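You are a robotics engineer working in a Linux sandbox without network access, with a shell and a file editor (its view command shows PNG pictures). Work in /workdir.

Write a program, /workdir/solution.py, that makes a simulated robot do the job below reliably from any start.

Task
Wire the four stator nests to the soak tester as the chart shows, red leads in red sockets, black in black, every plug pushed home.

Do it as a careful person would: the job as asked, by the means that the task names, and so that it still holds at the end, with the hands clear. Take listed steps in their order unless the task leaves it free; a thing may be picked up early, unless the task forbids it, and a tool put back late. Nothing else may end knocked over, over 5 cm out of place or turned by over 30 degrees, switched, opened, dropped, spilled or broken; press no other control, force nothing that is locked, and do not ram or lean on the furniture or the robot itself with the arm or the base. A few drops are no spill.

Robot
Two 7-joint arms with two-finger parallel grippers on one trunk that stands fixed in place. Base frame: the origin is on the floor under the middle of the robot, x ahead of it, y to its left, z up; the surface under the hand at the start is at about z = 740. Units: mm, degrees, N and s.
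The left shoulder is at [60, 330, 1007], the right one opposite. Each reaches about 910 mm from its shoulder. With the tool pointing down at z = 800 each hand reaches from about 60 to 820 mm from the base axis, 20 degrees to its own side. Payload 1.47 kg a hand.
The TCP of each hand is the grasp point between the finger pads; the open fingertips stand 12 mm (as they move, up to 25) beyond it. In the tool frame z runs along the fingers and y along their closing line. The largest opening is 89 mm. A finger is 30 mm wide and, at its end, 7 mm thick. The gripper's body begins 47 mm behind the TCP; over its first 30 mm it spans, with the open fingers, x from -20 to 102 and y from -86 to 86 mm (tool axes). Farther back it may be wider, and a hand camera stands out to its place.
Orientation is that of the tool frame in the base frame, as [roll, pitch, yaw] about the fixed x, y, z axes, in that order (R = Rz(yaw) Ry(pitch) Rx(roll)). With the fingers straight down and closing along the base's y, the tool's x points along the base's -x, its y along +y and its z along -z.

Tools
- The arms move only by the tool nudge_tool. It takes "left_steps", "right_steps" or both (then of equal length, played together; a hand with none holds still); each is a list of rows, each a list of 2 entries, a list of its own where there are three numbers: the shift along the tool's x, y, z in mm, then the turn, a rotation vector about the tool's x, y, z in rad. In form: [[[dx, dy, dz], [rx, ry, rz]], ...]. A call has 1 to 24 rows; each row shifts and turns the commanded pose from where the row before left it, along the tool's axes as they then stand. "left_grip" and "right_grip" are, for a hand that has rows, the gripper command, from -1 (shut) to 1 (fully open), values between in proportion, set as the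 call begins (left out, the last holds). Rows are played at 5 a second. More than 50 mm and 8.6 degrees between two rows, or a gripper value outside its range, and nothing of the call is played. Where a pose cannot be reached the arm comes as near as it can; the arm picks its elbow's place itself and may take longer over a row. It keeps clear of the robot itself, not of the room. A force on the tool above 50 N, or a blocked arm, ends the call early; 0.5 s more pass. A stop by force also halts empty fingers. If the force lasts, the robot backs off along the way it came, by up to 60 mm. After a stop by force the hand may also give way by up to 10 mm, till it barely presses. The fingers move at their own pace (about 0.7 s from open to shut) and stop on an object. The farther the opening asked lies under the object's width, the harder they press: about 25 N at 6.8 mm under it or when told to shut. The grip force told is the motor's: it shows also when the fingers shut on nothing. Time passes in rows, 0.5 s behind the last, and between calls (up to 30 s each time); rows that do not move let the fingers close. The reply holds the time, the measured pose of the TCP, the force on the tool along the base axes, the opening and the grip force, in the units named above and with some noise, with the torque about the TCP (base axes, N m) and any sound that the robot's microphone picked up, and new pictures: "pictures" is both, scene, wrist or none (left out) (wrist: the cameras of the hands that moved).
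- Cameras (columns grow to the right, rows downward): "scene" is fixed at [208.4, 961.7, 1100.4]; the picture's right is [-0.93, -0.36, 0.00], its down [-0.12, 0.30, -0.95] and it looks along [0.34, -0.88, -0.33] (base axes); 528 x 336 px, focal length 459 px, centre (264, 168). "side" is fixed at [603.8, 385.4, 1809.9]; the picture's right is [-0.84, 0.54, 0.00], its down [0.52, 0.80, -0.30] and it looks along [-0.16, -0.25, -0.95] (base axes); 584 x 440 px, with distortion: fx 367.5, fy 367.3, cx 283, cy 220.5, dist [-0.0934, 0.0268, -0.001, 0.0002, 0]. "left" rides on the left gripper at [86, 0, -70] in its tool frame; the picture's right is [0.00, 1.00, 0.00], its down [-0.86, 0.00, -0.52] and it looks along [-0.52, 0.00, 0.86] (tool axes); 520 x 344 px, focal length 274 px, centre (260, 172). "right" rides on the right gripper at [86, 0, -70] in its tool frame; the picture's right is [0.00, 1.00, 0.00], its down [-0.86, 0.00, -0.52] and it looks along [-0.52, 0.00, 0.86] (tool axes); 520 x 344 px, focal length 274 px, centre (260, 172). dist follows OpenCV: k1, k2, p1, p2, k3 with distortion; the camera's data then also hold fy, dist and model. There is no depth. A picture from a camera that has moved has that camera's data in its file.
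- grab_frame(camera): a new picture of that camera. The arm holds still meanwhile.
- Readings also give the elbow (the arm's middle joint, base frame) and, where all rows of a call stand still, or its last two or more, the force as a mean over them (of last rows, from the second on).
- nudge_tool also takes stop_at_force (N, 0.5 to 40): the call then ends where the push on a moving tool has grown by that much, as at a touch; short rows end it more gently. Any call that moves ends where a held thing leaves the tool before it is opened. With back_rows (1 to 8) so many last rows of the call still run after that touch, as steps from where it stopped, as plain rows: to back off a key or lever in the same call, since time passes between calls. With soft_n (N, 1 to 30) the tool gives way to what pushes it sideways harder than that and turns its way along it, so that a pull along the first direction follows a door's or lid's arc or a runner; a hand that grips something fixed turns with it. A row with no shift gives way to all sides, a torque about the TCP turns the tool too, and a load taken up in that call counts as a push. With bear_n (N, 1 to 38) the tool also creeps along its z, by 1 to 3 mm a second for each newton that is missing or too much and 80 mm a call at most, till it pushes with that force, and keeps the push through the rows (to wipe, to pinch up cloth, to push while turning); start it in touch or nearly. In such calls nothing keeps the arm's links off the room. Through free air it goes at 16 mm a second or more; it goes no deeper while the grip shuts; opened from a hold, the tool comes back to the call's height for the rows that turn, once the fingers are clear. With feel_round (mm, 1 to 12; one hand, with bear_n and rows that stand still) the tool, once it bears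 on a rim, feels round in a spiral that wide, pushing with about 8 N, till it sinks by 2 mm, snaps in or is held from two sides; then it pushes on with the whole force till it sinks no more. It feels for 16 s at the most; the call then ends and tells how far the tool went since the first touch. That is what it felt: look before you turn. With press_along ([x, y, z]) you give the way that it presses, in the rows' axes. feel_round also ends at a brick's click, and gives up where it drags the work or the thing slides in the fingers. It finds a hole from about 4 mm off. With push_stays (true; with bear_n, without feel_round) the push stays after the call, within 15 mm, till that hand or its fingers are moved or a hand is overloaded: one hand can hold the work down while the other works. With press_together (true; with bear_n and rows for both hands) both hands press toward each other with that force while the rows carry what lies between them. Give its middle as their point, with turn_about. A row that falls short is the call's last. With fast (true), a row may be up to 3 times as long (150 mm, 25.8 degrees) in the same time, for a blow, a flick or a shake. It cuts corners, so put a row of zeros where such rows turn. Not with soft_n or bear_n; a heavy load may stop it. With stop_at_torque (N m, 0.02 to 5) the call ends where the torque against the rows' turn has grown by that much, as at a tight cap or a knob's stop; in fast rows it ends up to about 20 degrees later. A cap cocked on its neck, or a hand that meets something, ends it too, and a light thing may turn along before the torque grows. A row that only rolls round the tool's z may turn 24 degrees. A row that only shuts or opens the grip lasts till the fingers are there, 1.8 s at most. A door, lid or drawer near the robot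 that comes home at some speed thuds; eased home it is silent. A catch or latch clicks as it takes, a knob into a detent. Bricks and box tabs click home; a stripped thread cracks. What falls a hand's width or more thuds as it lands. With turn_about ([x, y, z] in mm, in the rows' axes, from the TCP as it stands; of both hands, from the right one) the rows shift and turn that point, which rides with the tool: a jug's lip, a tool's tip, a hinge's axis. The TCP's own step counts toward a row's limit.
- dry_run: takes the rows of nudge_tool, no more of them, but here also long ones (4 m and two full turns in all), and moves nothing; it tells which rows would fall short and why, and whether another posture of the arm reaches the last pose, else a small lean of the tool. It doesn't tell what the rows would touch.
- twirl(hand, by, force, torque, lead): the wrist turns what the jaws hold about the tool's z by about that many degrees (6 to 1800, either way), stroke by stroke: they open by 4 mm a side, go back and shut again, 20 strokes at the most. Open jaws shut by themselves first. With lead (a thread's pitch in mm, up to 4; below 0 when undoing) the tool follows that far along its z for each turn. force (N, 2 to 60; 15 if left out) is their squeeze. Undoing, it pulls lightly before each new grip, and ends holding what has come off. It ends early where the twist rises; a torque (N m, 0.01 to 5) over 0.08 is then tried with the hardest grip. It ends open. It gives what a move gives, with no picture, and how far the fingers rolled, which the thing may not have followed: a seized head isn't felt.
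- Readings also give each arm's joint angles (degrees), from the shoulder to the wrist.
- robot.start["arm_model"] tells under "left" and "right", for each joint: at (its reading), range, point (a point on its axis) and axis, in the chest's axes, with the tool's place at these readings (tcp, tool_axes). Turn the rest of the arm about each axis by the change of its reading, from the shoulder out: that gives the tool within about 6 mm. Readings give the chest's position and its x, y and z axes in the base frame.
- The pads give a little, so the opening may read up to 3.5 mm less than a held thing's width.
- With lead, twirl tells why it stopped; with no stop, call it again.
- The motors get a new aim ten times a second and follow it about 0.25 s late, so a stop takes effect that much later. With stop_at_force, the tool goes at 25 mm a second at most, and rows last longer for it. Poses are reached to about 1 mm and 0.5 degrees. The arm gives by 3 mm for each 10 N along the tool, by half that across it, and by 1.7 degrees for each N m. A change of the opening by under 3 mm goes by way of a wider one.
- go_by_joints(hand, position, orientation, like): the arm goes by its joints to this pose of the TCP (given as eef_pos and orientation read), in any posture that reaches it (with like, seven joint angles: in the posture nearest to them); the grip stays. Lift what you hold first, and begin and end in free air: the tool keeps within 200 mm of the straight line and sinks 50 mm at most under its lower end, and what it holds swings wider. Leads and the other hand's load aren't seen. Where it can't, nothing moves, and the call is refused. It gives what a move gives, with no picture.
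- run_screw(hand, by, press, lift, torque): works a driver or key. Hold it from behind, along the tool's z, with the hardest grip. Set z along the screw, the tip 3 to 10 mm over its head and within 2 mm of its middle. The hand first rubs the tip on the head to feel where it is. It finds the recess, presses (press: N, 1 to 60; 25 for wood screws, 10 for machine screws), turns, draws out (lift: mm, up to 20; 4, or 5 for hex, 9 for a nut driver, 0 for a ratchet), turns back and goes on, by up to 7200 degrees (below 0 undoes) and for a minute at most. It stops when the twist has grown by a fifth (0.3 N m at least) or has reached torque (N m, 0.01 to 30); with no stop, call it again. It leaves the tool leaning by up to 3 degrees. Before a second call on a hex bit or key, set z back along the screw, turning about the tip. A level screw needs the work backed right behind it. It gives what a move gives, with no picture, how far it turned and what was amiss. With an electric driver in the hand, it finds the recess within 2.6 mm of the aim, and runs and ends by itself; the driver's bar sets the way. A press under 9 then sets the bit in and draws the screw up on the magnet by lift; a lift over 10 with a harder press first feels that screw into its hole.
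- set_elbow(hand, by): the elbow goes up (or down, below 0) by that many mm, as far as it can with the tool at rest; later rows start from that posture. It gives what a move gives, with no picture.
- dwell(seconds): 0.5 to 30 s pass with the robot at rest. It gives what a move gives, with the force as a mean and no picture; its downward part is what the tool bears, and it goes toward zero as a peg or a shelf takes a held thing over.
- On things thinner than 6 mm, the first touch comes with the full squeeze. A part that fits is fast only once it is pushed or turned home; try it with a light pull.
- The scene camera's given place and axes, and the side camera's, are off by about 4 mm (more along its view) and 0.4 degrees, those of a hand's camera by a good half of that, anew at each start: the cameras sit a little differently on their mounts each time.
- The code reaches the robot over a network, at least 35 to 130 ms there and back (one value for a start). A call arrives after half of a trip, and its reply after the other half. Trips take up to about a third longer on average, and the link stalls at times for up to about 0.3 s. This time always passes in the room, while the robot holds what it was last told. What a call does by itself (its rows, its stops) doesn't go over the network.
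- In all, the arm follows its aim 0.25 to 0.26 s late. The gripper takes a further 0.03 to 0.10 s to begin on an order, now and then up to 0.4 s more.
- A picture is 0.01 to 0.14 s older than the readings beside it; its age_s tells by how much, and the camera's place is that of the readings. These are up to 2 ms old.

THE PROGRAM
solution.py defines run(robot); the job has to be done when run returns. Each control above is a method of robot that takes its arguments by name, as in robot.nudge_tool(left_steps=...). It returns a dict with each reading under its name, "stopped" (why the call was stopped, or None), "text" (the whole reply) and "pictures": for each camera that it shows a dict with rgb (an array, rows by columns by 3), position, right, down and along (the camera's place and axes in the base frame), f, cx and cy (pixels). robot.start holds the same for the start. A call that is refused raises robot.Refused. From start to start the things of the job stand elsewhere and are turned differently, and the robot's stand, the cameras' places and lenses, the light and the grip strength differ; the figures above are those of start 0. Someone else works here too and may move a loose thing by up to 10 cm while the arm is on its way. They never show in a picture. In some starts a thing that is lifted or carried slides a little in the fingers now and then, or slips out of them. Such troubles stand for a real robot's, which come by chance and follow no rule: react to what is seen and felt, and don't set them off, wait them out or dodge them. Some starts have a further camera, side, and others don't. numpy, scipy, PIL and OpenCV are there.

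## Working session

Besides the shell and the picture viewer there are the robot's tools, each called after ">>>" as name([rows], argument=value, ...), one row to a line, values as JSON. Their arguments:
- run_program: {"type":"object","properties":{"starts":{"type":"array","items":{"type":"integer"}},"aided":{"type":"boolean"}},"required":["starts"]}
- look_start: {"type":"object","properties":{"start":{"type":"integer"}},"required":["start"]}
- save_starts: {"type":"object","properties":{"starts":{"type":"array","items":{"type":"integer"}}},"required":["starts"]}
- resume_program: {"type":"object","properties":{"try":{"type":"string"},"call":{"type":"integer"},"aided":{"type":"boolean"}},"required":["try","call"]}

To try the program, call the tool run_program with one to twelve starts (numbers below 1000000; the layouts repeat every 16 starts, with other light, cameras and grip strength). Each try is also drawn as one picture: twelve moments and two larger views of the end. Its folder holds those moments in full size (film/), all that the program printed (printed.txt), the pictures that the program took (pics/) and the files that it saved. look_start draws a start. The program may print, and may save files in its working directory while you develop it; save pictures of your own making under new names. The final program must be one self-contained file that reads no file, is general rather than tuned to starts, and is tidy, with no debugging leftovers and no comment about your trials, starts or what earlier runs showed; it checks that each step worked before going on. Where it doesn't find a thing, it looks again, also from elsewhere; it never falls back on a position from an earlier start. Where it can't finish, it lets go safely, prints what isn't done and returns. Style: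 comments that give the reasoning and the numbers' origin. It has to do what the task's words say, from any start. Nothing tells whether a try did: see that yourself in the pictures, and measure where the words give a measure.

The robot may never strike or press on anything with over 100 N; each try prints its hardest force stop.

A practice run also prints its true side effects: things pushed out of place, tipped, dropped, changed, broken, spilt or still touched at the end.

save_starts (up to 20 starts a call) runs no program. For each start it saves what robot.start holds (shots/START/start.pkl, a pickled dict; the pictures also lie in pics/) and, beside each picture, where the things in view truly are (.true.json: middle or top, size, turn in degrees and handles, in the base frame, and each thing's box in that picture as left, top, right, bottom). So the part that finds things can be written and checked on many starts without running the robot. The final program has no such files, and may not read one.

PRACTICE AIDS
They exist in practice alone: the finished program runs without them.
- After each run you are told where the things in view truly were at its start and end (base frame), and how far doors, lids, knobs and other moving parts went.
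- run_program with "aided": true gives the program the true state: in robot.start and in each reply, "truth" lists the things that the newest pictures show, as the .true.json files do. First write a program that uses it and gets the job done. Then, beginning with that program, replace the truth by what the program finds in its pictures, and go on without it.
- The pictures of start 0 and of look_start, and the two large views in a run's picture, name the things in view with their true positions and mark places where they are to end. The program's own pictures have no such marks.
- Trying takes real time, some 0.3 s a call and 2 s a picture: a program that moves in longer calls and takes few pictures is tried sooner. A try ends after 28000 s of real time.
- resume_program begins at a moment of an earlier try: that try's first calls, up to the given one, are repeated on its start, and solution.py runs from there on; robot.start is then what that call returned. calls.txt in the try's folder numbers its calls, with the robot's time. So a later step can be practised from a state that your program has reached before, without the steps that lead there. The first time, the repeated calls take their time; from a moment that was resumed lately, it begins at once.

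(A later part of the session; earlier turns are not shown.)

```bash
cd /workdir && cat src/e_plan.py src/g_job.py
```

```text
# ----------------------------------------------------------------- planning

LEAN = 60.0         # of the hand over the cord; its underside is then 15 over the bench
GRIP_BACK = 19.0    # of the fingers' lower corner behind the barrel's front: under 15 their other
                    # corner meets the box before the plug is home, over 22 the barrel sits askew
HOME = 13.7         # the least depth read for a pin that is home; the usual reading is 14.5 to 16.5
HOVER = 48.0        # of a pin over its socket: clear of the standing plugs' 38
ENTRY = 100.0       # ... where it starts straight down; the longest link's cord allows little more
HANG = 430.0        # of the TCP over the bench, for a lead to hang free from one plug
CLEAR = 225.0       # ... and for the hand to be over everything there, the cords' arches too


def hand_surface():
    """Points on the fingers and on the rest of the hand, in tool axes, as measured in pictures."""
    fingers = [[x, side * (inner + y), z] for x in (-15, -5, 5, 15) for side in (1, -1)
               for inner in (PLUG_RADIUS, OPENING / 2)
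               for y, z in ((0, 25), (7, 25), (8, 15), (10, 5), (14, -5), (18, -15), (26, -25))]
    knuckles = itertools.product((-8, 8), (-64, -52, 52, 64), (-33, -49, -65))
    body = [p for p in itertools.product((-38, -19, 0, 19, 38), np.linspace(-52, 52, 9), range(-45, -151, -15))
            if abs(p[0]) == 38 or abs(p[1]) == 52 or p[2] == -45]
    wrist = [46 * heading(a) + z * UP for a in range(0, 360, 20) for z in range(-165, -286, -20)]
    outline = ((-60, -80), (-60, -99), (-60, -118), (-48, -80), (96, -66), (84, -72), (72, -79),
               (102, -75), (107, -85), (58, -95), (45, -108))   # a box on the back, and the camera
    boxes = [[x, y, z] for x, z in outline for y in (-15, 0, 15)]
    return np.array(fingers, float), np.vstack([list(knuckles), body, wrist, boxes])


class Hold:
    """A plug in the fingers: its tip and the way its pin points, in tool axes."""

    def __init__(self, pose, tip, direction):
        self.tip, self.axis = (tip - pose[0]) @ pose[1], direction @ pose[1]

    def points(self):
        return self.tip - np.arange(0, PIN + BARREL + RELIEF, 8)[:, None] * self.axis

    def upright(self, yaw, tip):
        """The tool's pose with the pin straight down, its tip there and the camera toward yaw."""
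        axes = tool_axes(yaw, -np.degrees(np.arctan2(self.axis[0], self.axis[2])))
        return tip - axes @ self.tip, axes


class Grasp:
    """A way to take a lying plug. With a skew, the closing fingers turn the plug into line.
    Only the full lean gives a hold with which the plug can be put in."""

    def __init__(self, plug, lean=LEAN, skew=0.0):
        self.plug, self.lean, self.skew, self.yaw = plug, lean, skew, plug.yaw + skew
        self.opening = OPENING + abs(skew) / 4
        self.pin, axes = heading(self.yaw), tool_axes(self.yaw, lean)
        # The middle of the fingers' ends is over the same spot at every lean, their lower corner on the bench.
        ahead = BARREL / 2 - GRIP_BACK + FINGER_HALF * np.cos(np.radians(LEAN))
        ends = plug.middle + ahead * self.pin + (FINGER_HALF * abs(axes[2, 0]) - PLUG_RADIUS) * UP
        self.pose = ends - FINGER_TIP * axes[:, 2], axes
        self.hold = Hold(self.pose, plug.middle + (BARREL / 2 + PIN) * self.pin, self.pin)

    def above(self, height, back=0.0):
        return self.pose[0] + height * UP - back * self.pin, self.pose[1]

    def clutter(self, survey):
        """How much of other leads lies where the fingers come down and close, 0 to 1."""
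        first, last = (-18, 2) if self.lean > 30 else (-14, 18)
        along, across = np.mgrid[first:last, 10:int(self.opening / 2) + 9]
        beside = Plug(None, self.plug.middle, self.yaw)
        return max(survey.grid.sample(survey.leads, beside.point(along, side * across)).mean() for side in (1, -1))


class Planner:
    """Poses and ways for one hand that are within its reach and clear of the things about."""

    FINGERS, BODY = hand_surface()
    BALL = np.array([unit(p) for p in itertools.product((-1, 0, 1), repeat=3) if any(p)])

    def __init__(self, hand, ground):
        self.hand, self.ground, self.bench = hand, ground, ground.bench

    def room(self, pose, margin, points):
        return self.ground.room(pose[0] + points @ pose[1].T, margin).min()

    def arm_room(self, joints):
        """Of the wrist and the forearm, taken as balls of 60."""
        points = self.hand.arm.forward(joints)[2]
        middles = points[5] + np.array([0, 0.2, 0.4])[:, None] * (points[3] - points[5])
        return self.ground.room(middles[:, None] + 60 * self.BALL, 16).min()

    def fits(self, pose, bend=-90):
        """Whether the hand can work there, the wrist bent by at least that; the fingertips may be down on a surface."""
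        if self.room(pose, 8, self.BODY) < 4 or self.room(pose, 4, self.FINGERS) < -1:
            return False
        joints = self.hand.reach(pose)
        return joints is not None and joints[5] > np.radians(bend) and self.arm_room(joints) > 0

    def easy(self, pose):
        """Whether it fits with the wrist well bent and the forearm not turned over.
        A wrist that goes through its straight position comes down on the boxes."""
        return self.fits(pose, 22) and abs(self.hand.reach(pose)[4]) < np.radians(115)

    def through(self, stops, hold=None):
        """The way through the stops, if it is within reach and no tighter than at its ends; else None."""
        stops = stops[:1] + [b for a, b in zip(stops, stops[1:]) if np.any(a[0] != b[0])]
        points = np.vstack([self.FINGERS, self.BODY] + ([hold.points()] if hold else []))
        wanted = min(12, self.room(stops[0], 16, points), self.room(stops[-1], 16, points)) - 1
        legs = list(zip(stops, stops[1:]))
        if any(self.room(pose, 4, points) < -1 or self.room(pose, 16, points) < wanted
               for leg in legs for pose in self.hand.between(*leg, 12, 5)):
            return None
        here = np.linalg.norm(stops[0][0] - self.hand.pose[0]) < 10
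        start = self.hand.joints if here else self.hand.reach(stops[0])
        joints = None if start is None else self.hand.track(start, stops)
        if joints is None or any(self.arm_room(j) < 0 for j in joints[1:]):
            return None
        return [pose for leg in legs for pose in self.hand.between(*leg, 500, 45)]

    def route(self, start, goal, hold=None):
        """A way to the goal: straight, or else up, over and down, as low as will do; or None."""
        way = self.through([start, goal], hold)
        for rise in (0, 35, 70, 120, 190):
            level = max(start[0][2], goal[0][2]) + rise
            way = way or self.through([start, *[(np.append(p[:2], level), a) for p, a in (start, goal)], goal], hold)
        return way

    def approach(self, grasp):
        """A pose high over the plug, and one under it that shows the plug just past the fingertips; or None."""
        if self.easy(grasp.pose) and self.easy(grasp.above(30)):
            for (height, back), nearer in itertools.product(((35, 45), (50, 25), (70, 0)), (0, 50, 100)):
                place, axes = look = grasp.above(height, back)
                high = np.array([place[0] - nearer, place[1], self.bench.floor + CLEAR]), axes
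                if (self.fits(look) and self.easy(high) and self.through([high, look])
                        and self.route(look, grasp.above(15))):
                    return high, look
        return None

    def carries(self, grasp, down):
        """Whether a plug can be carried from one grasp to the other. The long way round would wind up its cord."""
        spin = self.hand.twist(down.pose[1]) - self.hand.twist(grasp.pose[1])
        return abs(spin) < 170 and self.easy(down.pose) and bool(self.route(grasp.above(30), down.above(15), grasp.hold))

    def stances(self, socket, hold, best, avoid=()):
        """Headings of the camera with which the hand can push a plug home, the nearest to the best first."""
        found = []
        for twist in range(-210, 141, 10):
            yaw = self.hand.yaw(twist)
            home, entry = (hold.upright(yaw, self.bench.sockets[socket] + h * UP) for h in (-PIN, ENTRY))
            if self.fits(home) and self.hand.reach(entry) is not None:
                # The camera had better not come down on a standing plug's cord.
                cost = abs(twist - best) / 60 + max(0.0, 8 - self.room(home, 16, self.BODY)) / 25
                found.append((cost + sum(abs(wrap(yaw - other)) < 25 for other in avoid), yaw))
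        return [yaw for _, yaw in sorted(found)]

    def hanging(self, place):
        """A pose in which the held lead's other plug hangs over the place, 45 behind the TCP; or None."""
        for yaw in map(self.hand.yaw, (-100, -80, -60, -40)):
            pose = np.append(place[:2], self.bench.floor + HANG) + 45 * heading(yaw), tool_axes(yaw, LEAN)
            if self.hand.reach((pose[0] + [25, 0, 0], pose[1])) is not None:
                return pose
        return None


# ------------------------------------------------------------------ the job

def socket_name(socket):
    row, column = socket
    return f"{('red', 'black')[column % 2]} {('1234', 'ABCD')[row][column // 2]}"


class Side:
    """One hand's share of the links, wired with the leads that lie on its side."""

    # Places to look from, as arguments of look. The fingers hide a part of each picture.
    NEAR = [(0, 130, 320), (0, 290, 320)]
    WIDE = [(-150, 170, 330, -110), (130, 170, 330, -70)]
    FAR = [(110, 350, 340, -90, 12), (-110, 350, 340, -90, 12)]

    def __init__(self, hand, ground, links):
        self.hand, self.ground, self.bench = hand, ground, ground.bench
        self.worker = Worker(hand, ground)
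        self.plan = self.worker.plan
        # The outer socket comes first: the lead's other plug can then lie on the mat beside the boxes.
        self.links = [tuple(sorted(link, key=lambda socket: hand.side * socket[1])) for link in links]
        self.begun = None     # the link last begun
        self.resting = []     # the other leads' plugs, as they lay then
        self.laid = None      # where its free plug was last laid
        self.options = {}     # for each socket, where a free plug can be laid
        self.tried_grasps, self.tried_stances, self.tried_landings = [], [], []
        self.survey = self.busy = None
        self.steps_left = 28  # eight are needed if all goes well

    @property
    def to_do(self):
        return [link for link in self.links if not self.ground.standing.issuperset(link)]

    @property
    def first(self):
        """The place of the socket whose lead waits for its second plug to be put in, or None."""
        if self.begun in self.to_do and self.begun[0] in self.ground.standing:
            return self.bench.sockets[self.begun[0]]
        return None

    # -- looking

    def look(self, ahead, out, height, yaw=-90, tilt=0):
        self.worker.rise()
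        place = self.bench.point(ahead, self.hand.side * (self.bench.end + out), height)
        return self.hand.look_from(place, self.hand.yaw(yaw), tilt)

    def look_about(self, wide):
        places = wide * self.WIDE + self.NEAR
        middle = self.bench.point(0, self.hand.side * (self.bench.end + 190))
        self.survey = Survey(self.ground, [self.look(*place) for place in places], middle, (350, 260))

    def check_sockets(self):
        """Bring the record of the filled sockets into line with two slanting views."""
        self.hand.link.popped = False
        views = [self.look(-190, out, 290, 180, 47) for out in (-70, -200)]
        for socket in itertools.product(range(2), range(8)):
            votes = [plug_stands(view, self.bench.sockets[socket], socket[1] % 2) for view in views]
            say("votes", socket, socket in self.ground.standing, votes)
            if socket in self.ground.standing and sum(votes) < 0:
                print("socket", socket_name(socket), "has lost its plug")
                self.ground.note(socket, False)
            elif sum(votes) == 2 and any(socket in link and self.ground.standing.isdisjoint(link) for link in self.links):
                self.ground.note(socket, True)
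                self.begun = None   # it was not heard to snap home, so it is to be pulled out again

    def plugs(self, colour):
        """The lying plugs of a colour, joined to leads by their cords and by the way
        a lead lies untouched: plugs side by side, 38 apart."""
        plugs = self.survey.plugs(colour)
        ends = [(p.point(-BARREL / 2 - RELIEF), p.yaw, CORD - 50) for p in plugs]
        traces = [self.survey.follow(plug, ends) for plug in plugs]
        bonds = []
        for (i, a), (j, b) in itertools.combinations(enumerate(plugs), 2):
            along, across = ((b.middle - a.middle) @ heading(a.yaw + q) for q in (0, 90))
            twins = abs(wrap(a.yaw - b.yaw)) < 15 and abs(along) < 12 and abs(abs(across) - 38) < 8
            bonds.append((max(traces[i][j][0], traces[j][i][0]) + 0.6 * twins, i, j))
        for bond, i, j in sorted(bonds, reverse=True):
            a, b = plugs[i], plugs[j]
            if a.partner is None and b.partner is None and bond > 0.55:
                a.partner, b.partner, a.cord, b.cord = b, a, traces[i][j][1], traces[j][i][1]
        return plugs

    def free_plug(self):
        """The other plug of the lead that has one plug in, or None. It is the one that has come to
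        the others; where those have moved too, it has no partner and lies about where it was laid."""
        colour = self.begun[0][1] % 2
        plugs, others = self.plugs(colour), [p for p in self.resting if p.colour == colour]
        fresh = [p for p in plugs if not any(p.matches(other, 6, 12) for other in others)]
        say("loose", [(round(np.linalg.norm(p.middle - self.first)), round(np.linalg.norm(p.middle - self.laid)), round(float(p.score), 2), p.partner is None) for p in fresh], "of", len(plugs), len(others))
        if len(fresh) > 1 or len(plugs) - len(fresh) < len(others):
            fresh = [p for p in fresh if p.partner is None and np.linalg.norm(p.middle - self.laid) < 90]
        fresh = [p for p in fresh if np.linalg.norm(p.middle - self.first) < CORD + 25]
        if len(fresh) != 1:
            return None
        fresh[0].partner, fresh[0].cord = None, fresh[0].point([0, -150])[:, :2]
        return fresh[0]

    # -- choosing

    def stance(self, link):
        """The camera's heading for both plugs of a link that leaves their cord without twist:
        across the link, on the robot's side. A twisted cord flops over the sockets."""
        return self.hand.side * yaw_of(self.bench.sockets[link[1]] - self.bench.sockets[link[0]]) - 105

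    def crowded(self, places, busy=None):
        return self.survey.grid.sample(self.busy if busy is None else busy, places, outside=5.0)

    def mat_places(self):
        return [self.bench.point(ahead, self.hand.side * (self.bench.end + out), PLUG_RADIUS)
< truncated lines 271-294 >
...hand.yaw(twist)
                place = self.bench.sockets[socket] + distance * heading(yaw) + (PLUG_RADIUS - BOX_HEIGHT) * UP
                plug = Plug(None, place, yaw)
                hang = self.plan.hanging(plug.point(30))
                if hang is not None and any(self.plan.easy(Grasp(plug, lean).pose) for lean in (20, 0)):
                    direct = np.mean([self.plan.easy(Grasp(plug, LEAN, skew).pose) for skew in (-15, 0, 15)])
                    self.options[socket].append((abs(twist - 90) / 70 + (285 - distance) / 80 - 0.4 * direct, plug, hang))
        found = []
        for trouble, plug, hang in self.options[socket]:
            crowd = 1.5 * self.crowded(plug.point([-25, 0, 25])).mean() + 0.2 * self.crowded(plug.point([-100, -60])).mean()
            tried = sum(np.linalg.norm(plug.middle - place) < 45 for s, place in self.tried_landings if s == socket)
            found.append((trouble + crowd + tried, plug, hang))
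        return sorted(found, key=lambda landing: landing[0])

    def grasps(self, plug):
        """The ways to take a plug, the least trouble first."""
        tried = [g for g in self.tried_grasps if plug.matches(g.plug, 10, 15)]

        def trouble(grasp):
            alike = sum(1 + (abs(g.skew - grasp.skew) < 20) for g in tried if (g.lean == LEAN) == (grasp.lean == LEAN))
            detour = 0 if grasp.lean == LEAN else 1.2 + abs(grasp.lean - 10) / 100
            return (grasp.skew / 25) ** 2 + 10 * grasp.clutter(self.survey) + detour + alike

        return sorted((Grasp(plug, lean, skew) for lean in (LEAN, 40, 20, 0, -25)
                       for skew in (0, 15, -15, 30, -30, 45, -45)), key=trouble)

    # -- doing

    def get(self, plug):
        """Take the plug so that it can be put in: at the full lean where that fits, or else
        more upright, to carry it to a better place and regrip there. False if it cannot be reached."""
        self.busy, goals = self.survey.busy(plug, plug.partner), None
        for grasp in self.grasps(plug):
            poses, goal = self.plan.approach(grasp), None
            if poses and grasp.lean != LEAN:
                goals = goals or list(itertools.islice(self.goals(plug), 40))
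                goal = next((goal for goal in goals if self.plan.carries(grasp, Grasp(goal, grasp.lean))), None)
            if poses and (goal or grasp.lean == LEAN):
                say("FETCH" if goal else "TAKE", plug.middle[:2].round(), round(plug.yaw), grasp.lean, grasp.skew, "cl", round(grasp.clutter(self.survey), 2), *(("to", goal.middle[:2].round(), goal.yaw) if goal else ()))
                self.tried_grasps.append(grasp)
                self.worker.take(grasp, *poses)
                if goal:
                    self.laid = self.laid if self.first is None else goal.middle
                    self.worker.regrip(goal, grasp.lean)
                return True
        return False

    def follow_one(self, ways, **pace):
        """Carry the held plug along the first of the ways (lists of poses) that is clear and within reach."""
        for stops in ways:
            way = self.plan.through([self.hand.pose, *stops], self.worker.hold)
            if way and self.hand.can_follow(way):
                self.hand.move(*way, **pace)
                self.worker.check_held()
                return True
        return False

    def carry_in(self, link, socket, ways):
        """Put the held plug in; `ways` gives the ways to the socket for a heading of the camera."""
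        hand, hold = self.hand, self.worker.hold
        tried = [yaw for s, yaw in self.tried_stances if s == socket]
        for yaw in self.plan.stances(socket, hold, self.stance(link), tried)[:10]:
            hover, home = (hold.upright(yaw, self.bench.sockets[socket] + h * UP) for h in (HOVER, -PIN - 5))
            for stops in ways(yaw):
                way = self.plan.through([hand.pose, *stops, hover], hold)
                if way and hand.can_follow(way + [home]):
                    say("CARRY", socket_name(socket), "psi", yaw, len(stops))
                    hand.move(*way, step=30, angle=7.5)
                    self.worker.check_held()
                    self.tried_stances.append((socket, yaw))
                    return self.worker.put_in(socket, yaw)
        raise Trouble(f"there is no way to socket {socket_name(socket)}")

    def begin(self, link):
        """Lift the held lead clear of all others, let its free plug down on a free place, put the held one in."""
        hand, (place, axes) = self.hand, self.hand.pose
        self.begun, yaw = link, yaw_of(axes[:, 1]) + 90

        def lifts(hang):
            for share in (0, 0.25, 0.5, 0.75, 1):
                top = self.plan.hanging(place + share * (hang[0] - place))
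                if top is not None:
                    yield [(place + 60 * UP, axes), top]
                    yield [(place + 40 * UP, axes), (0.5 * (place + top[0]), tool_axes(yaw, 20)), top]

        for trouble, plug, hang in self.landings(link[0])[:6]:
            if self.follow_one(lifts(hang)):
                say("SPREAD", plug.middle[:2].round(), round(plug.yaw), round(np.linalg.norm(plug.middle - self.bench.sockets[link[0]])), round(trouble, 1), "top", hand.pose[0].round())
                self.laid = plug.middle
                self.tried_landings.append((link[0], plug.middle))
                # Twelve rows last two swings of the hanging plug, which leaves it at rest.
                if self.follow_one([[hang]], step=max(np.linalg.norm(hang[0] - hand.pose[0]), 1.0) / 11.5):
                    halfway = 0.6 * hang[0] + 0.4 * (self.bench.sockets[link[0]] + 100 * UP), hang[1]
                    return self.carry_in(link, link[0], lambda yaw: ([], [halfway]))
                break
        raise Trouble("the lead cannot be lifted and laid out")

    def finish(self):
        """Put the held second plug in. It passes high over the first, which lifts the cord clear of all other plugs."""
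        (place, axes), hold = self.hand.pose, self.worker.hold
        first, second = (self.bench.sockets[socket] for socket in self.begun)

        def ways(yaw):
            for height, lean in itertools.product((200, 140), (20, LEAN)):
                lifted = place + 0.35 * (first - place) + 130 * UP, tool_axes(yaw_of(axes[:, 1]) + 90, lean)
                yield [(place + 0.05 * (first - place) + 50 * UP, axes), lifted,
                       hold.upright(yaw, first + height * UP), hold.upright(yaw, second + ENTRY * UP)]

        self.carry_in(self.begun, self.begun[1], ways)

    def first_plug(self):
        """Choose a lead and a link of its colour, and begin it."""
        plugs, tasks = [p for colour in (RED, BLACK) for p in self.plugs(colour)], []
        for plug in plugs:
            lead = [p.point(np.arange(-24, 28, 4))[:, :2] for p in (plug, plug.partner) if p]
            lead = np.vstack(lead + ([] if plug.cord is None else [plug.cord]))
            over = self.survey.mean[1 - plug.colour] - self.survey.mean[plug.colour]
            trouble = (min((self.survey.grid.sample(over, lead) > 0.4).sum(), 3)   # another lead lies on it
                       + 2 * (plug.partner is None) - plug.score + 10 * Grasp(plug).clutter(self.survey)
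                       + (not self.plan.easy(Grasp(plug).pose))
                       + sum(plug.matches(g.plug, 10, 15) for g in self.tried_grasps))
            self.busy = self.survey.busy(plug, plug.partner)
            for link in self.to_do:
                if link[0][1] % 2 == plug.colour and self.landings(link[0]):
                    # Leads near the boxes first, which clears the way for the cords;
                    # and the middle nests' sockets first, as the cords come to lie over them.
                    way = np.linalg.norm(plug.middle - self.bench.sockets[link[0]] - 40 * self.bench.ahead)
                    outward = abs(max(link)[1] - 3.5)
                    tasks.append((trouble + self.landings(link[0])[0][0] + way / 200 + 0.7 * outward, plug, link))
        for _, plug, link in sorted(tasks, key=lambda task: task[0]):
            self.resting = [p for p in plugs if p is not plug and p is not plug.partner]
            self.laid = plug.point(-150)
            if self.get(plug):
                return self.begin(link)
        raise Trouble("no plug that is wanted is seen within reach")

    def lay_anew(self, link, socket, plug=None):
        """Pull a lead's one plug out and begin the link again: that frees its other plug wherever it lies."""
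        say("PULL OUT")
        self.resting = [p for colour in (RED, BLACK) for p in self.survey.plugs(colour) if not (plug and p.overlaps(plug))]
        self.busy = self.survey.busy(plug)
        self.laid = self.bench.point(0, self.hand.side * (self.bench.end + 250))
        self.worker.pull_out(socket, self.stance(link))
        self.begin(link)

    def put_away(self):
        """After a failed step: put a held plug down on the mat, and get the fingers clear."""
        hand, hold, (place, axes) = self.hand, self.worker.hold, self.hand.pose

        def ways():
            anchor, spots = self.laid if self.first is None else self.first, np.array(self.mat_places())
            cord = np.linalg.norm(spots - anchor, axis=1)
            trouble = self.crowded(spots) + np.abs(cord - 220) / 50 + np.linalg.norm(spots - place, axis=1) / 200
            over = np.append((place if self.first is None else anchor)[:2], self.bench.top + 200)
            for spot, twist in itertools.product(spots[np.argsort(trouble)[:5]], (-160, -120, -80)):
                yield [hold.upright(hand.yaw(twist), tip) for tip in (over, spot + 90 * UP, spot)]

        if hold is not None and hand.opening > 2 * PLUG_RADIUS - 3:
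            level = abs(axes[2] @ hold.axis) < 0.3 and place[2] < self.bench.floor + 150
            if not level and self.follow_one(ways()):
                self.laid = hand.pose[0]
            else:
                hand.shift((self.bench.floor + 20 - place[2]) * UP, step=5, stop_at_force=3)
        self.worker.let_go()

    def step(self, failures):
        """Put one plug in. After a failure the look is wider; after two, a lead with one plug in is laid anew."""
        self.look_about(wide=failures > 0)
        if self.first is not None:
            plug = self.free_plug()
            if plug is not None and failures % 3 < 2 and self.get(plug):
                return self.finish()
            if failures == 0:
                raise Trouble("the lead's other plug is not seen within reach")
            return self.lay_anew(self.begun, self.begun[0], plug)
        for link in self.to_do:
            for socket in self.ground.standing.intersection(link):
                return self.lay_anew(link, socket)
        self.first_plug()

    def take_turn(self):
        """Wire one more link, unless nothing helps, and make room for the other hand.
        A look at all sockets confirms the last link."""
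        wanted, failures = len(self.to_do) - 1, 0
        while failures < 7:
            try:
                if self.hand.link.popped or failures % 3 == 2 or not self.to_do:
                    self.check_sockets()
                if len(self.to_do) <= wanted or self.steps_left == 0:
                    break
                self.steps_left -= 1
                self.step(failures)
                failures = 0
            except Trouble as trouble:
                failures += 1
                print(f"{self.hand.name} hand: {trouble}")
                say("TROUBLE", trouble)
                attempt(self.put_away) or attempt(self.worker.let_go)
        self.leave()

    def leave(self):
        attempt(self.worker.rise)
        attempt(self.hand.park)


def attempt(action):
    """Whether the action went through."""
    try:
        action()
    except Trouble as trouble:
        print(trouble)
        return False
    return True


def find_bench(hands):
    """Find the sockets, then calibrate both cameras on them."""
    views = [View(hand, hand.link.now["pictures"][hand.name]) for hand in hands]
    hands[1].park()
    rough = find_lattice(views)
    for place, tilt in (([380, 60, 1120], 42), ([430, 60, 1120], 25), ([380, -60, 1150], 50), ([400, 200, 1150], 35)):
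        if rough is None:
            views.append(hands[0].look_from(place, 180, tilt))
            rough = find_lattice(views)
    if rough is None:
        raise Trouble("the tester and the nests are not found")
    lattice = np.array([*rough[:2], BENCH_Z + BOX_HEIGHT, rough[2], ROW_GAP, 0, PAIR_PITCH, PAIR_WIDTH])
    bench, views = Bench(lattice), []
    for number, hand in enumerate(hands):
        for ahead, out, height, yaw, tilt in ((-110, 60, 270, 180, 32), (-170, 60, 170, 180, 62),
                                              (-30, -20, 180, -90, 45), (-30, 110, 240, -90, 0)):
            views.append((number, hand.look_from(bench.point(ahead, hand.side * out, height), hand.yaw(yaw), tilt)))
        hand.park()
    return Bench(adjust(hands, views, lattice)), [view for _, view in views]


def find_links(hand, bench):
    """The pairs of sockets to join, from the chart, which stands behind the nests."""
    for left, height in ((30, 260), (-110, 260), (170, 260), (30, 200), (-40, 320)):
        ports = read_chart(hand.look_from(bench.point(-50, left, height), 180, 84))
        if ports is not None:
            print("the chart says", ", ".join(f"{nest} to {port + 1}" for nest, port in zip("ABCD", ports)))
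            return [((1, 2 * nest + colour), (0, 2 * port + colour))
                    for nest, port in enumerate(ports) for colour in (RED, BLACK)]
    raise Trouble("the chart cannot be read")


def wire_all(hands):
    """Each hand wires the two red and the two black links nearest to its side, in turn with the other."""
    bench, views = find_bench(hands)
    links = sorted(find_links(hands[0], bench), key=lambda pair: pair[0][1] + pair[1][1])
    ground, sides = Ground(bench), []
    for hand in hands:
        nearest = [[pair for pair in links[::hand.side] if pair[0][1] % 2 == colour] for colour in (RED, BLACK)]
        sides.append(Side(hand, ground, nearest[RED][:2] + nearest[BLACK][:2]))
        views += [sides[-1].look(*place) for place in Side.WIDE + Side.NEAR + Side.FAR]
        hand.park()
    ground.carve(views)
    for _ in range(10):   # four turns each, and more where a hand had to give up for a while
        for side in sides:
            if side.to_do and side.steps_left:
                side.take_turn()
    undone = [" to ".join(map(socket_name, link)) for side in sides for link in side.to_do]
    print("not done: " + ", ".join(undone) if undone else "all eight leads are wired")


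def run(robot):
    link = Link(robot)
    hands = [Hand(link, "left"), Hand(link, "right")]
    if not attempt(lambda: wire_all(hands)):
        print("the wiring is not done")
        for hand in hands:
            attempt(hand.park)
```

```bash
cd /workdir && cat src/d_scene.py
```

```text
# ---------------------------------------------------------- what is around

RED, BLACK, METAL = 0, 1, 2   # the first two are also the parity of their sockets' columns


def table_blue(view):
    """The bench mat's blueness in this picture, whatever the camera's colour cast."""
    blue = blueness(view.rgb)[view.clear > 0]
    return max(float(np.percentile(blue, 80)), 0.12)


def plug_stands(view, place, colour):
    """In a slanting view of a socket, from the colour where the barrel's top would be:
    1 for a plug, -1 for none, 0 where fingers or cords leave it open."""
    across = unit(np.cross(place - view.placed()[0], UP))
    rgb, seen = view.at(place + np.arange(20, 27)[:, None, None] * UP + np.arange(-4, 5)[:, None] * across)
    box, _ = view.at(place + 15 * np.array([heading(a) for a in range(0, 360, 15)]))
    red = redness(rgb) > 0.5
    lead = red | (rgb[..., 1] < 0.8 * np.percentile(box[:, 1], 65))
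    own = red if colour == RED else lead & ~red
    return int(seen.all()) * (int(own.mean() > 0.8) - int(lead.mean() < 0.6 and own.mean() < 0.35))


def cord_side(view, hole, row):
    """0 if a socket's white ring is whole; else 1 or -1 for the side, along the row, where more of it is covered."""
    if socket_pixel(view, hole, 4) is not None:
        return 0
    spokes = np.array([heading(a) for a in np.arange(0, 360, 7.5)])
    green = view.at(hole + spokes[:, None] * (SOCKET_RADIUS + np.arange(0, 2, 0.5))[:, None])[0][..., 1].mean(1)
    return 1 if ramp(green / np.percentile(green, 75), 0.7, 0.45) @ spokes @ row > 0 else -1


class Ground:
    """Heights over the bench: the boxes, whatever else stands there, and the plugs put in."""

    def __init__(self, bench):
        self.bench = bench
        self.grid = Grid.around(bench.middle, np.array([480, 820]), 4.0)
        self.fixed = bench.heights(self.grid.xy)
        self.things = np.zeros(self.grid.shape)
        self.table = np.ones(self.grid.shape, bool)
        self.standing = set()   # (row, column) of the sockets that hold a plug
        self._update()

    def _update(self):
        self.heights = np.maximum(self.fixed, self.things)
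        for socket in self.standing:
            near = np.linalg.norm(self.grid.xy - self.bench.sockets[socket][:2], axis=2) < PLUG_RADIUS + 1
            self.heights[near] = BOX_HEIGHT + BARREL + RELIEF
        arches = self.heights + 25 * (self.heights == BOX_HEIGHT + BARREL + RELIEF)   # a cord rises from its plug
        self.grown = {margin: cv2.dilate(heights, disc(margin // 4))
                      for margin, heights in ((4, self.heights), (8, self.heights), (16, arches))}

    def note(self, socket, filled):
        (self.standing.add if filled else self.standing.discard)(socket)
        self._update()

    def carve(self, views):
        """Whatever hides the blue mat in all views is a thing; it ends, at the most,
        at the height where a line of sight passes over it and meets the mat."""
        mats = [(blueness(v.rgb) > 0.55 * table_blue(v)).astype(np.float32) for v in views]
        sure = [cv2.erode(mat, disc(1)) for mat in mats]

        def free(points, masks):
            looks = [view.at(points, mask) for view, mask in zip(views, masks)]
            return np.any([(value > 0.9) & seen for value, seen in looks], axis=0)

        mat = free(self.grid.points(self.bench.floor), mats).astype(np.uint8)
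        outline = cv2.convexHull(cv2.findNonZero(cv2.morphologyEx(mat, cv2.MORPH_OPEN, disc(3))))
        self.table = cv2.fillConvexPoly(np.zeros_like(mat), outline, 1) > 0
        ahead, left = self.bench.local(self.grid.xy)
        boxes = (np.abs(left) < self.bench.end + 50) & (np.abs(ahead - 38) < 170)
        hidden = cv2.morphologyEx((self.table & (mat == 0) & ~boxes).astype(np.uint8), cv2.MORPH_OPEN, disc(1))
        hidden = ndimage.binary_fill_holes(hidden).astype(np.uint8)
        hidden = cv2.morphologyEx(hidden, cv2.MORPH_OPEN, disc(5)) > 0   # leads make no patch 44 across
        hidden = cv2.dilate(hidden.astype(np.uint8), disc(3)).astype(bool) & (mat == 0) & ~boxes | hidden
        self.things = np.zeros(self.grid.shape)
        for height in range(10, 360, 10):
            self.things[hidden] = height
            if height >= 190:   # only the chart behind the nests is taken to be taller
                hidden &= ahead > self.bench.row + 140
            if hidden.any():
                hidden[hidden] = ~free(self.grid.points(self.bench.floor + height)[hidden], sure)
        self._update()

    def room(self, points, margin):
        """Height of the points over what is under them or within the margin beside."""
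        index = np.rint((points[..., :2] - self.grid.low) / self.grid.cell).astype(int)
        index = np.clip(index, 0, np.array(self.grid.shape) - 1)
        return points[..., 2] - self.bench.floor - self.grown[margin][index[..., 0], index[..., 1]]

    def shade(self, view, grid):
        """Cells of a grid on the bench that something hides from the view."""
        xy, eye = grid.xy[::3, ::3], view.placed()[0] - self.bench.floor * UP
        hidden = np.zeros(xy.shape[:2], bool)
        for level in (8, 18, 29, 40, 54, 67, 81, 120, 160):
            share = min((level - PLUG_RADIUS) / (eye[2] - PLUG_RADIUS), 1)
            hidden |= self.grid.sample(self.heights, xy + share * (eye[:2] - xy), order=0) > level
        return np.kron(hidden, np.ones((3, 3), bool))[:grid.shape[0], :grid.shape[1]]


class Plug:
    """A lying plug: the middle of its barrel and the heading of its pin."""

    def __init__(self, colour, middle, yaw):
        self.colour, self.middle, self.yaw = colour, np.asarray(middle), wrap(yaw)
        self.score = 0.0                        # how well the pictures show it
        self.partner, self.cord = None, None    # the lead's other plug, and the way there

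    def point(self, along, across=0.0):
        along, across = np.asarray(along)[..., None], np.asarray(across)[..., None]
        return self.middle + along * heading(self.yaw) + across * heading(self.yaw + 90)

    def matches(self, other, distance, angle):
        return np.linalg.norm(self.middle - other.middle) < distance and abs(wrap(self.yaw - other.yaw)) < angle

    def overlaps(self, other):
        apart = other.middle - self.middle
        return abs(apart @ heading(self.yaw)) < 24 and abs(apart @ heading(self.yaw + 90)) < 9


def plug_pattern():
    """Places (along, across) round a barrel's middle, and two sets of weights for its colour.
    The first counts it where only a barrel reaches and on the cord, and against it all round
    those; the second tells how lopsided the barrel is, as a bare cord would fill one side."""
    along, across = np.mgrid[-42:43, -12:13].astype(float)
    side = np.abs(across)
    barrel, tail, pin = np.abs(along) < 14, along < -14, (along > 14) & (along < 26)
    rim = barrel & (side > 2) & (side < 6)
    parts = ((rim, 0.75),
             (barrel & (side > 7), -0.4),
             (tail & (side < 2), 0.25),
             (tail & (along > -30) & (side > 3) & (side < 8), -0.3),
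             (pin & (side > 2) & (side < 8), -0.3),
             ((along > 29) & (side < 4), -0.25))
    weights = sum(weight * part / part.sum() for part, weight in parts)
    return along, across, np.stack([weights, 0.75 * rim * np.sign(across) / rim.sum()])


class Survey:
    """Maps, from above, of how much each millimetre looks like a red or a black lead."""

    ALONG, ACROSS, WEIGHTS = plug_pattern()

    def __init__(self, ground, views, middle, half):
        self.ground, self.views = ground, views
        self.grid = grid = Grid.around(middle, np.asarray(half), 1.0)
        self.level = ground.bench.floor + PLUG_RADIUS
        taken = ((ground.things > 0) | (ground.fixed > 0) | ~ground.table).astype(np.uint8)
        self.open = ground.grid.sample(cv2.dilate(taken, disc(1)), grid.xy, order=0) == 0
        maps, seen = map(np.array, zip(*[self._look(view) for view in views]))
        near = np.array([np.linalg.norm(grid.points(self.level) - view.placed()[0], axis=2) ** -2
                         for view in views]) * seen
        self.seen = seen.any(0)
        self.mean = ((maps * near[:, None]).sum(0) / (near.sum(0) + 1e-12)).astype(np.float32)
        self.most = maps.max(0)
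        self.leads = np.maximum(self.mean[RED], self.mean[BLACK])

    def _look(self, view):
        rgb, seen = view.at(self.grid.points(self.level))
        seen &= self.open & ~self.ground.shade(view, self.grid)
        usual = np.median(rgb[seen], axis=0) if seen.any() else 0
        around = cv2.medianBlur(np.where(seen[..., None], rgb, usual).astype(np.uint8), 41).astype(np.float32)
        light = rgb[..., 2] / (around[..., 2] + 1)
        tint = blueness(rgb) / np.maximum(blueness(around), 0.4 * table_blue(view))
        black = ramp(light, 1.1, 0.85) * ramp(tint, 0.8, 0.35)   # shadows are as dark, but stay blue
        red = redness(rgb) * ramp(-blueness(rgb), 0.0, 0.3)
        fringe = cv2.dilate(red, disc(2))   # red and blue blur into a dark grey
        metal = ramp(rgb[..., 1] / (around[..., 1] + 1), 1.15, 1.7) * (1 - red)
        return np.stack([red, black * (1 - fringe), metal]) * seen, seen

    def _score(self, pose, colour):
        plug = Plug(colour, [*pose[:2], self.level], pose[2])
        values = self.grid.sample(self.mean[colour], plug.point(self.ALONG, self.ACROSS))
        match, lopsided = (self.WEIGHTS * values).sum((1, 2))
        return match - abs(lopsided)

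    def _glint(self, plug):
        """Of the bare pin: it tells a plug's front from its back, and a plug from a shadow."""
        points = plug.point(np.arange(16, 27)[:, None], np.arange(-2, 3))
        return self.grid.sample(self.mean[METAL], points).max(1).mean()

    def plugs(self, colour, least=0.5):
        """The plugs of a colour, best first: sought every 2 mm and 15 degrees, then fitted."""
        coarse = cv2.blur(self.mean[colour], (3, 3))[::2, ::2]
        offsets = 2.0 * np.moveaxis(np.indices((45, 45)) - 22, 0, -1)
        yaws, scores = np.arange(-180.0, 180.0, 15.0), []
        for yaw in yaws:
            index = [offsets @ heading(yaw)[:2] - self.ALONG[0, 0], offsets @ heading(yaw + 90)[:2] - self.ACROSS[0, 0]]
            match, lopsided = (cv2.filter2D(coarse, -1, 4 * ndimage.map_coordinates(w, index, order=1))
                               for w in self.WEIGHTS)
            scores.append(match - np.abs(lopsided))
        scores = np.array(scores)
        best, found = scores.max(0), []
        for i, j in zip(*np.nonzero((best > least - 0.15) & (best == ndimage.maximum_filter(best, 5)))):
            first = np.append(self.grid.xy[2 * i, 2 * j], yaws[scores[:, i, j].argmax()])
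            simplex = first + np.vstack([np.zeros(3), np.diag([1.5, 1.5, 6.0])])
            fit = minimize(lambda pose: -self._score(pose, colour), first, method="Nelder-Mead",
                           options=dict(initial_simplex=simplex, xatol=0.1, fatol=1))
            for pose in (fit.x, fit.x + [0, 0, 180]):
                plug = Plug(colour, [*pose[:2], self.level], pose[2])
                plug.score = 0.75 * self._score(pose, colour) + 0.25 * self._glint(plug)
                found.append(plug)
        plugs = []
        for plug in sorted(found, key=lambda p: -p.score):
            if plug.score > least and not any(p.overlaps(plug) for p in plugs):
                plugs.append(plug)
        return plugs

    def busy(self, *gone):
        """How much of leads, or of anything but mat, lies round each place once these plugs and their cords are gone.
        A cord through the place counts 1, a plug on it 3; from 45 away they count an eighth of that."""
        others = np.maximum(ramp(self.leads, 0.15, 0.7), 0.4 * ~self.open).astype(np.float32)
        lines = [line for p in gone if p for line in (p.point([-BARREL, BARREL])[:, :2], p.cord)]
        cells = [np.rint((line - self.grid.low)[:, ::-1]).astype(np.int32) for line in lines if line is not None]
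        return 13 * cv2.GaussianBlur(cv2.polylines(others, cells, False, 0, 17), (0, 0), 22)

    def follow(self, plug, ends):
        """Follow a plug's cord, keeping the 400 likeliest ways at each step of 4 mm.
        For each end (point, heading of the cord or None, least length) this gives
        the mean evidence along the best way there, and that way."""
        own, other = self.most[plug.colour], self.most[1 - plug.colour]
        # What is hidden, or crossed by the other colour, speaks neither for nor against.
        own = cv2.GaussianBlur(ramp(own, 0.1, 0.7), (0, 0), 1.0)
        evidence = np.maximum(own, 0.45 * np.maximum(cv2.dilate(other, disc(2)), ~self.seen))
        bends = np.radians([0, -5, 5, -11, 11, -20, 20, -32, 32])
        ways = plug.point(-BARREL / 2 - RELIEF)[None, None, :2]
        angle, total = np.radians([plug.yaw + 180]), np.zeros(1)
        best = [(0.0, None)] * len(ends)
        for step in range(1, int((CORD + 60) / 4)):
            parent = np.repeat(np.arange(len(ways)), len(bends))
            angle = (angle[:, None] + bends).ravel()
            place = ways[parent, -1] + 4 * np.c_[np.cos(angle), np.sin(angle)]
            total = (total[:, None] - 1.5 * bends ** 2).ravel() + self.grid.sample(evidence, place, outside=0.45)
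            order = np.argsort(-total)
            state = np.rint(np.c_[place / 3, wrap(np.degrees(angle)) / 12][order]).astype(int) @ [1, 1 << 12, 1 << 24]
            keep = order[np.sort(np.unique(state, return_index=True)[1])[:400]]
            ways = np.concatenate([ways[parent[keep]], place[keep, None]], axis=1)
            angle, total = angle[keep], total[keep]
            for n, (end, yaw, length) in enumerate(ends):
                there = np.linalg.norm(ways[:, -1] - end[:2], axis=1) < 8
                if yaw is not None:
                    there &= np.cos(angle - np.radians(yaw)) > 0.7
                if 4 * step >= length and there.any() and total[there][0] / step > best[n][0]:
                    best[n] = (total[there][0] / step, ways[there][0])
        return best
```

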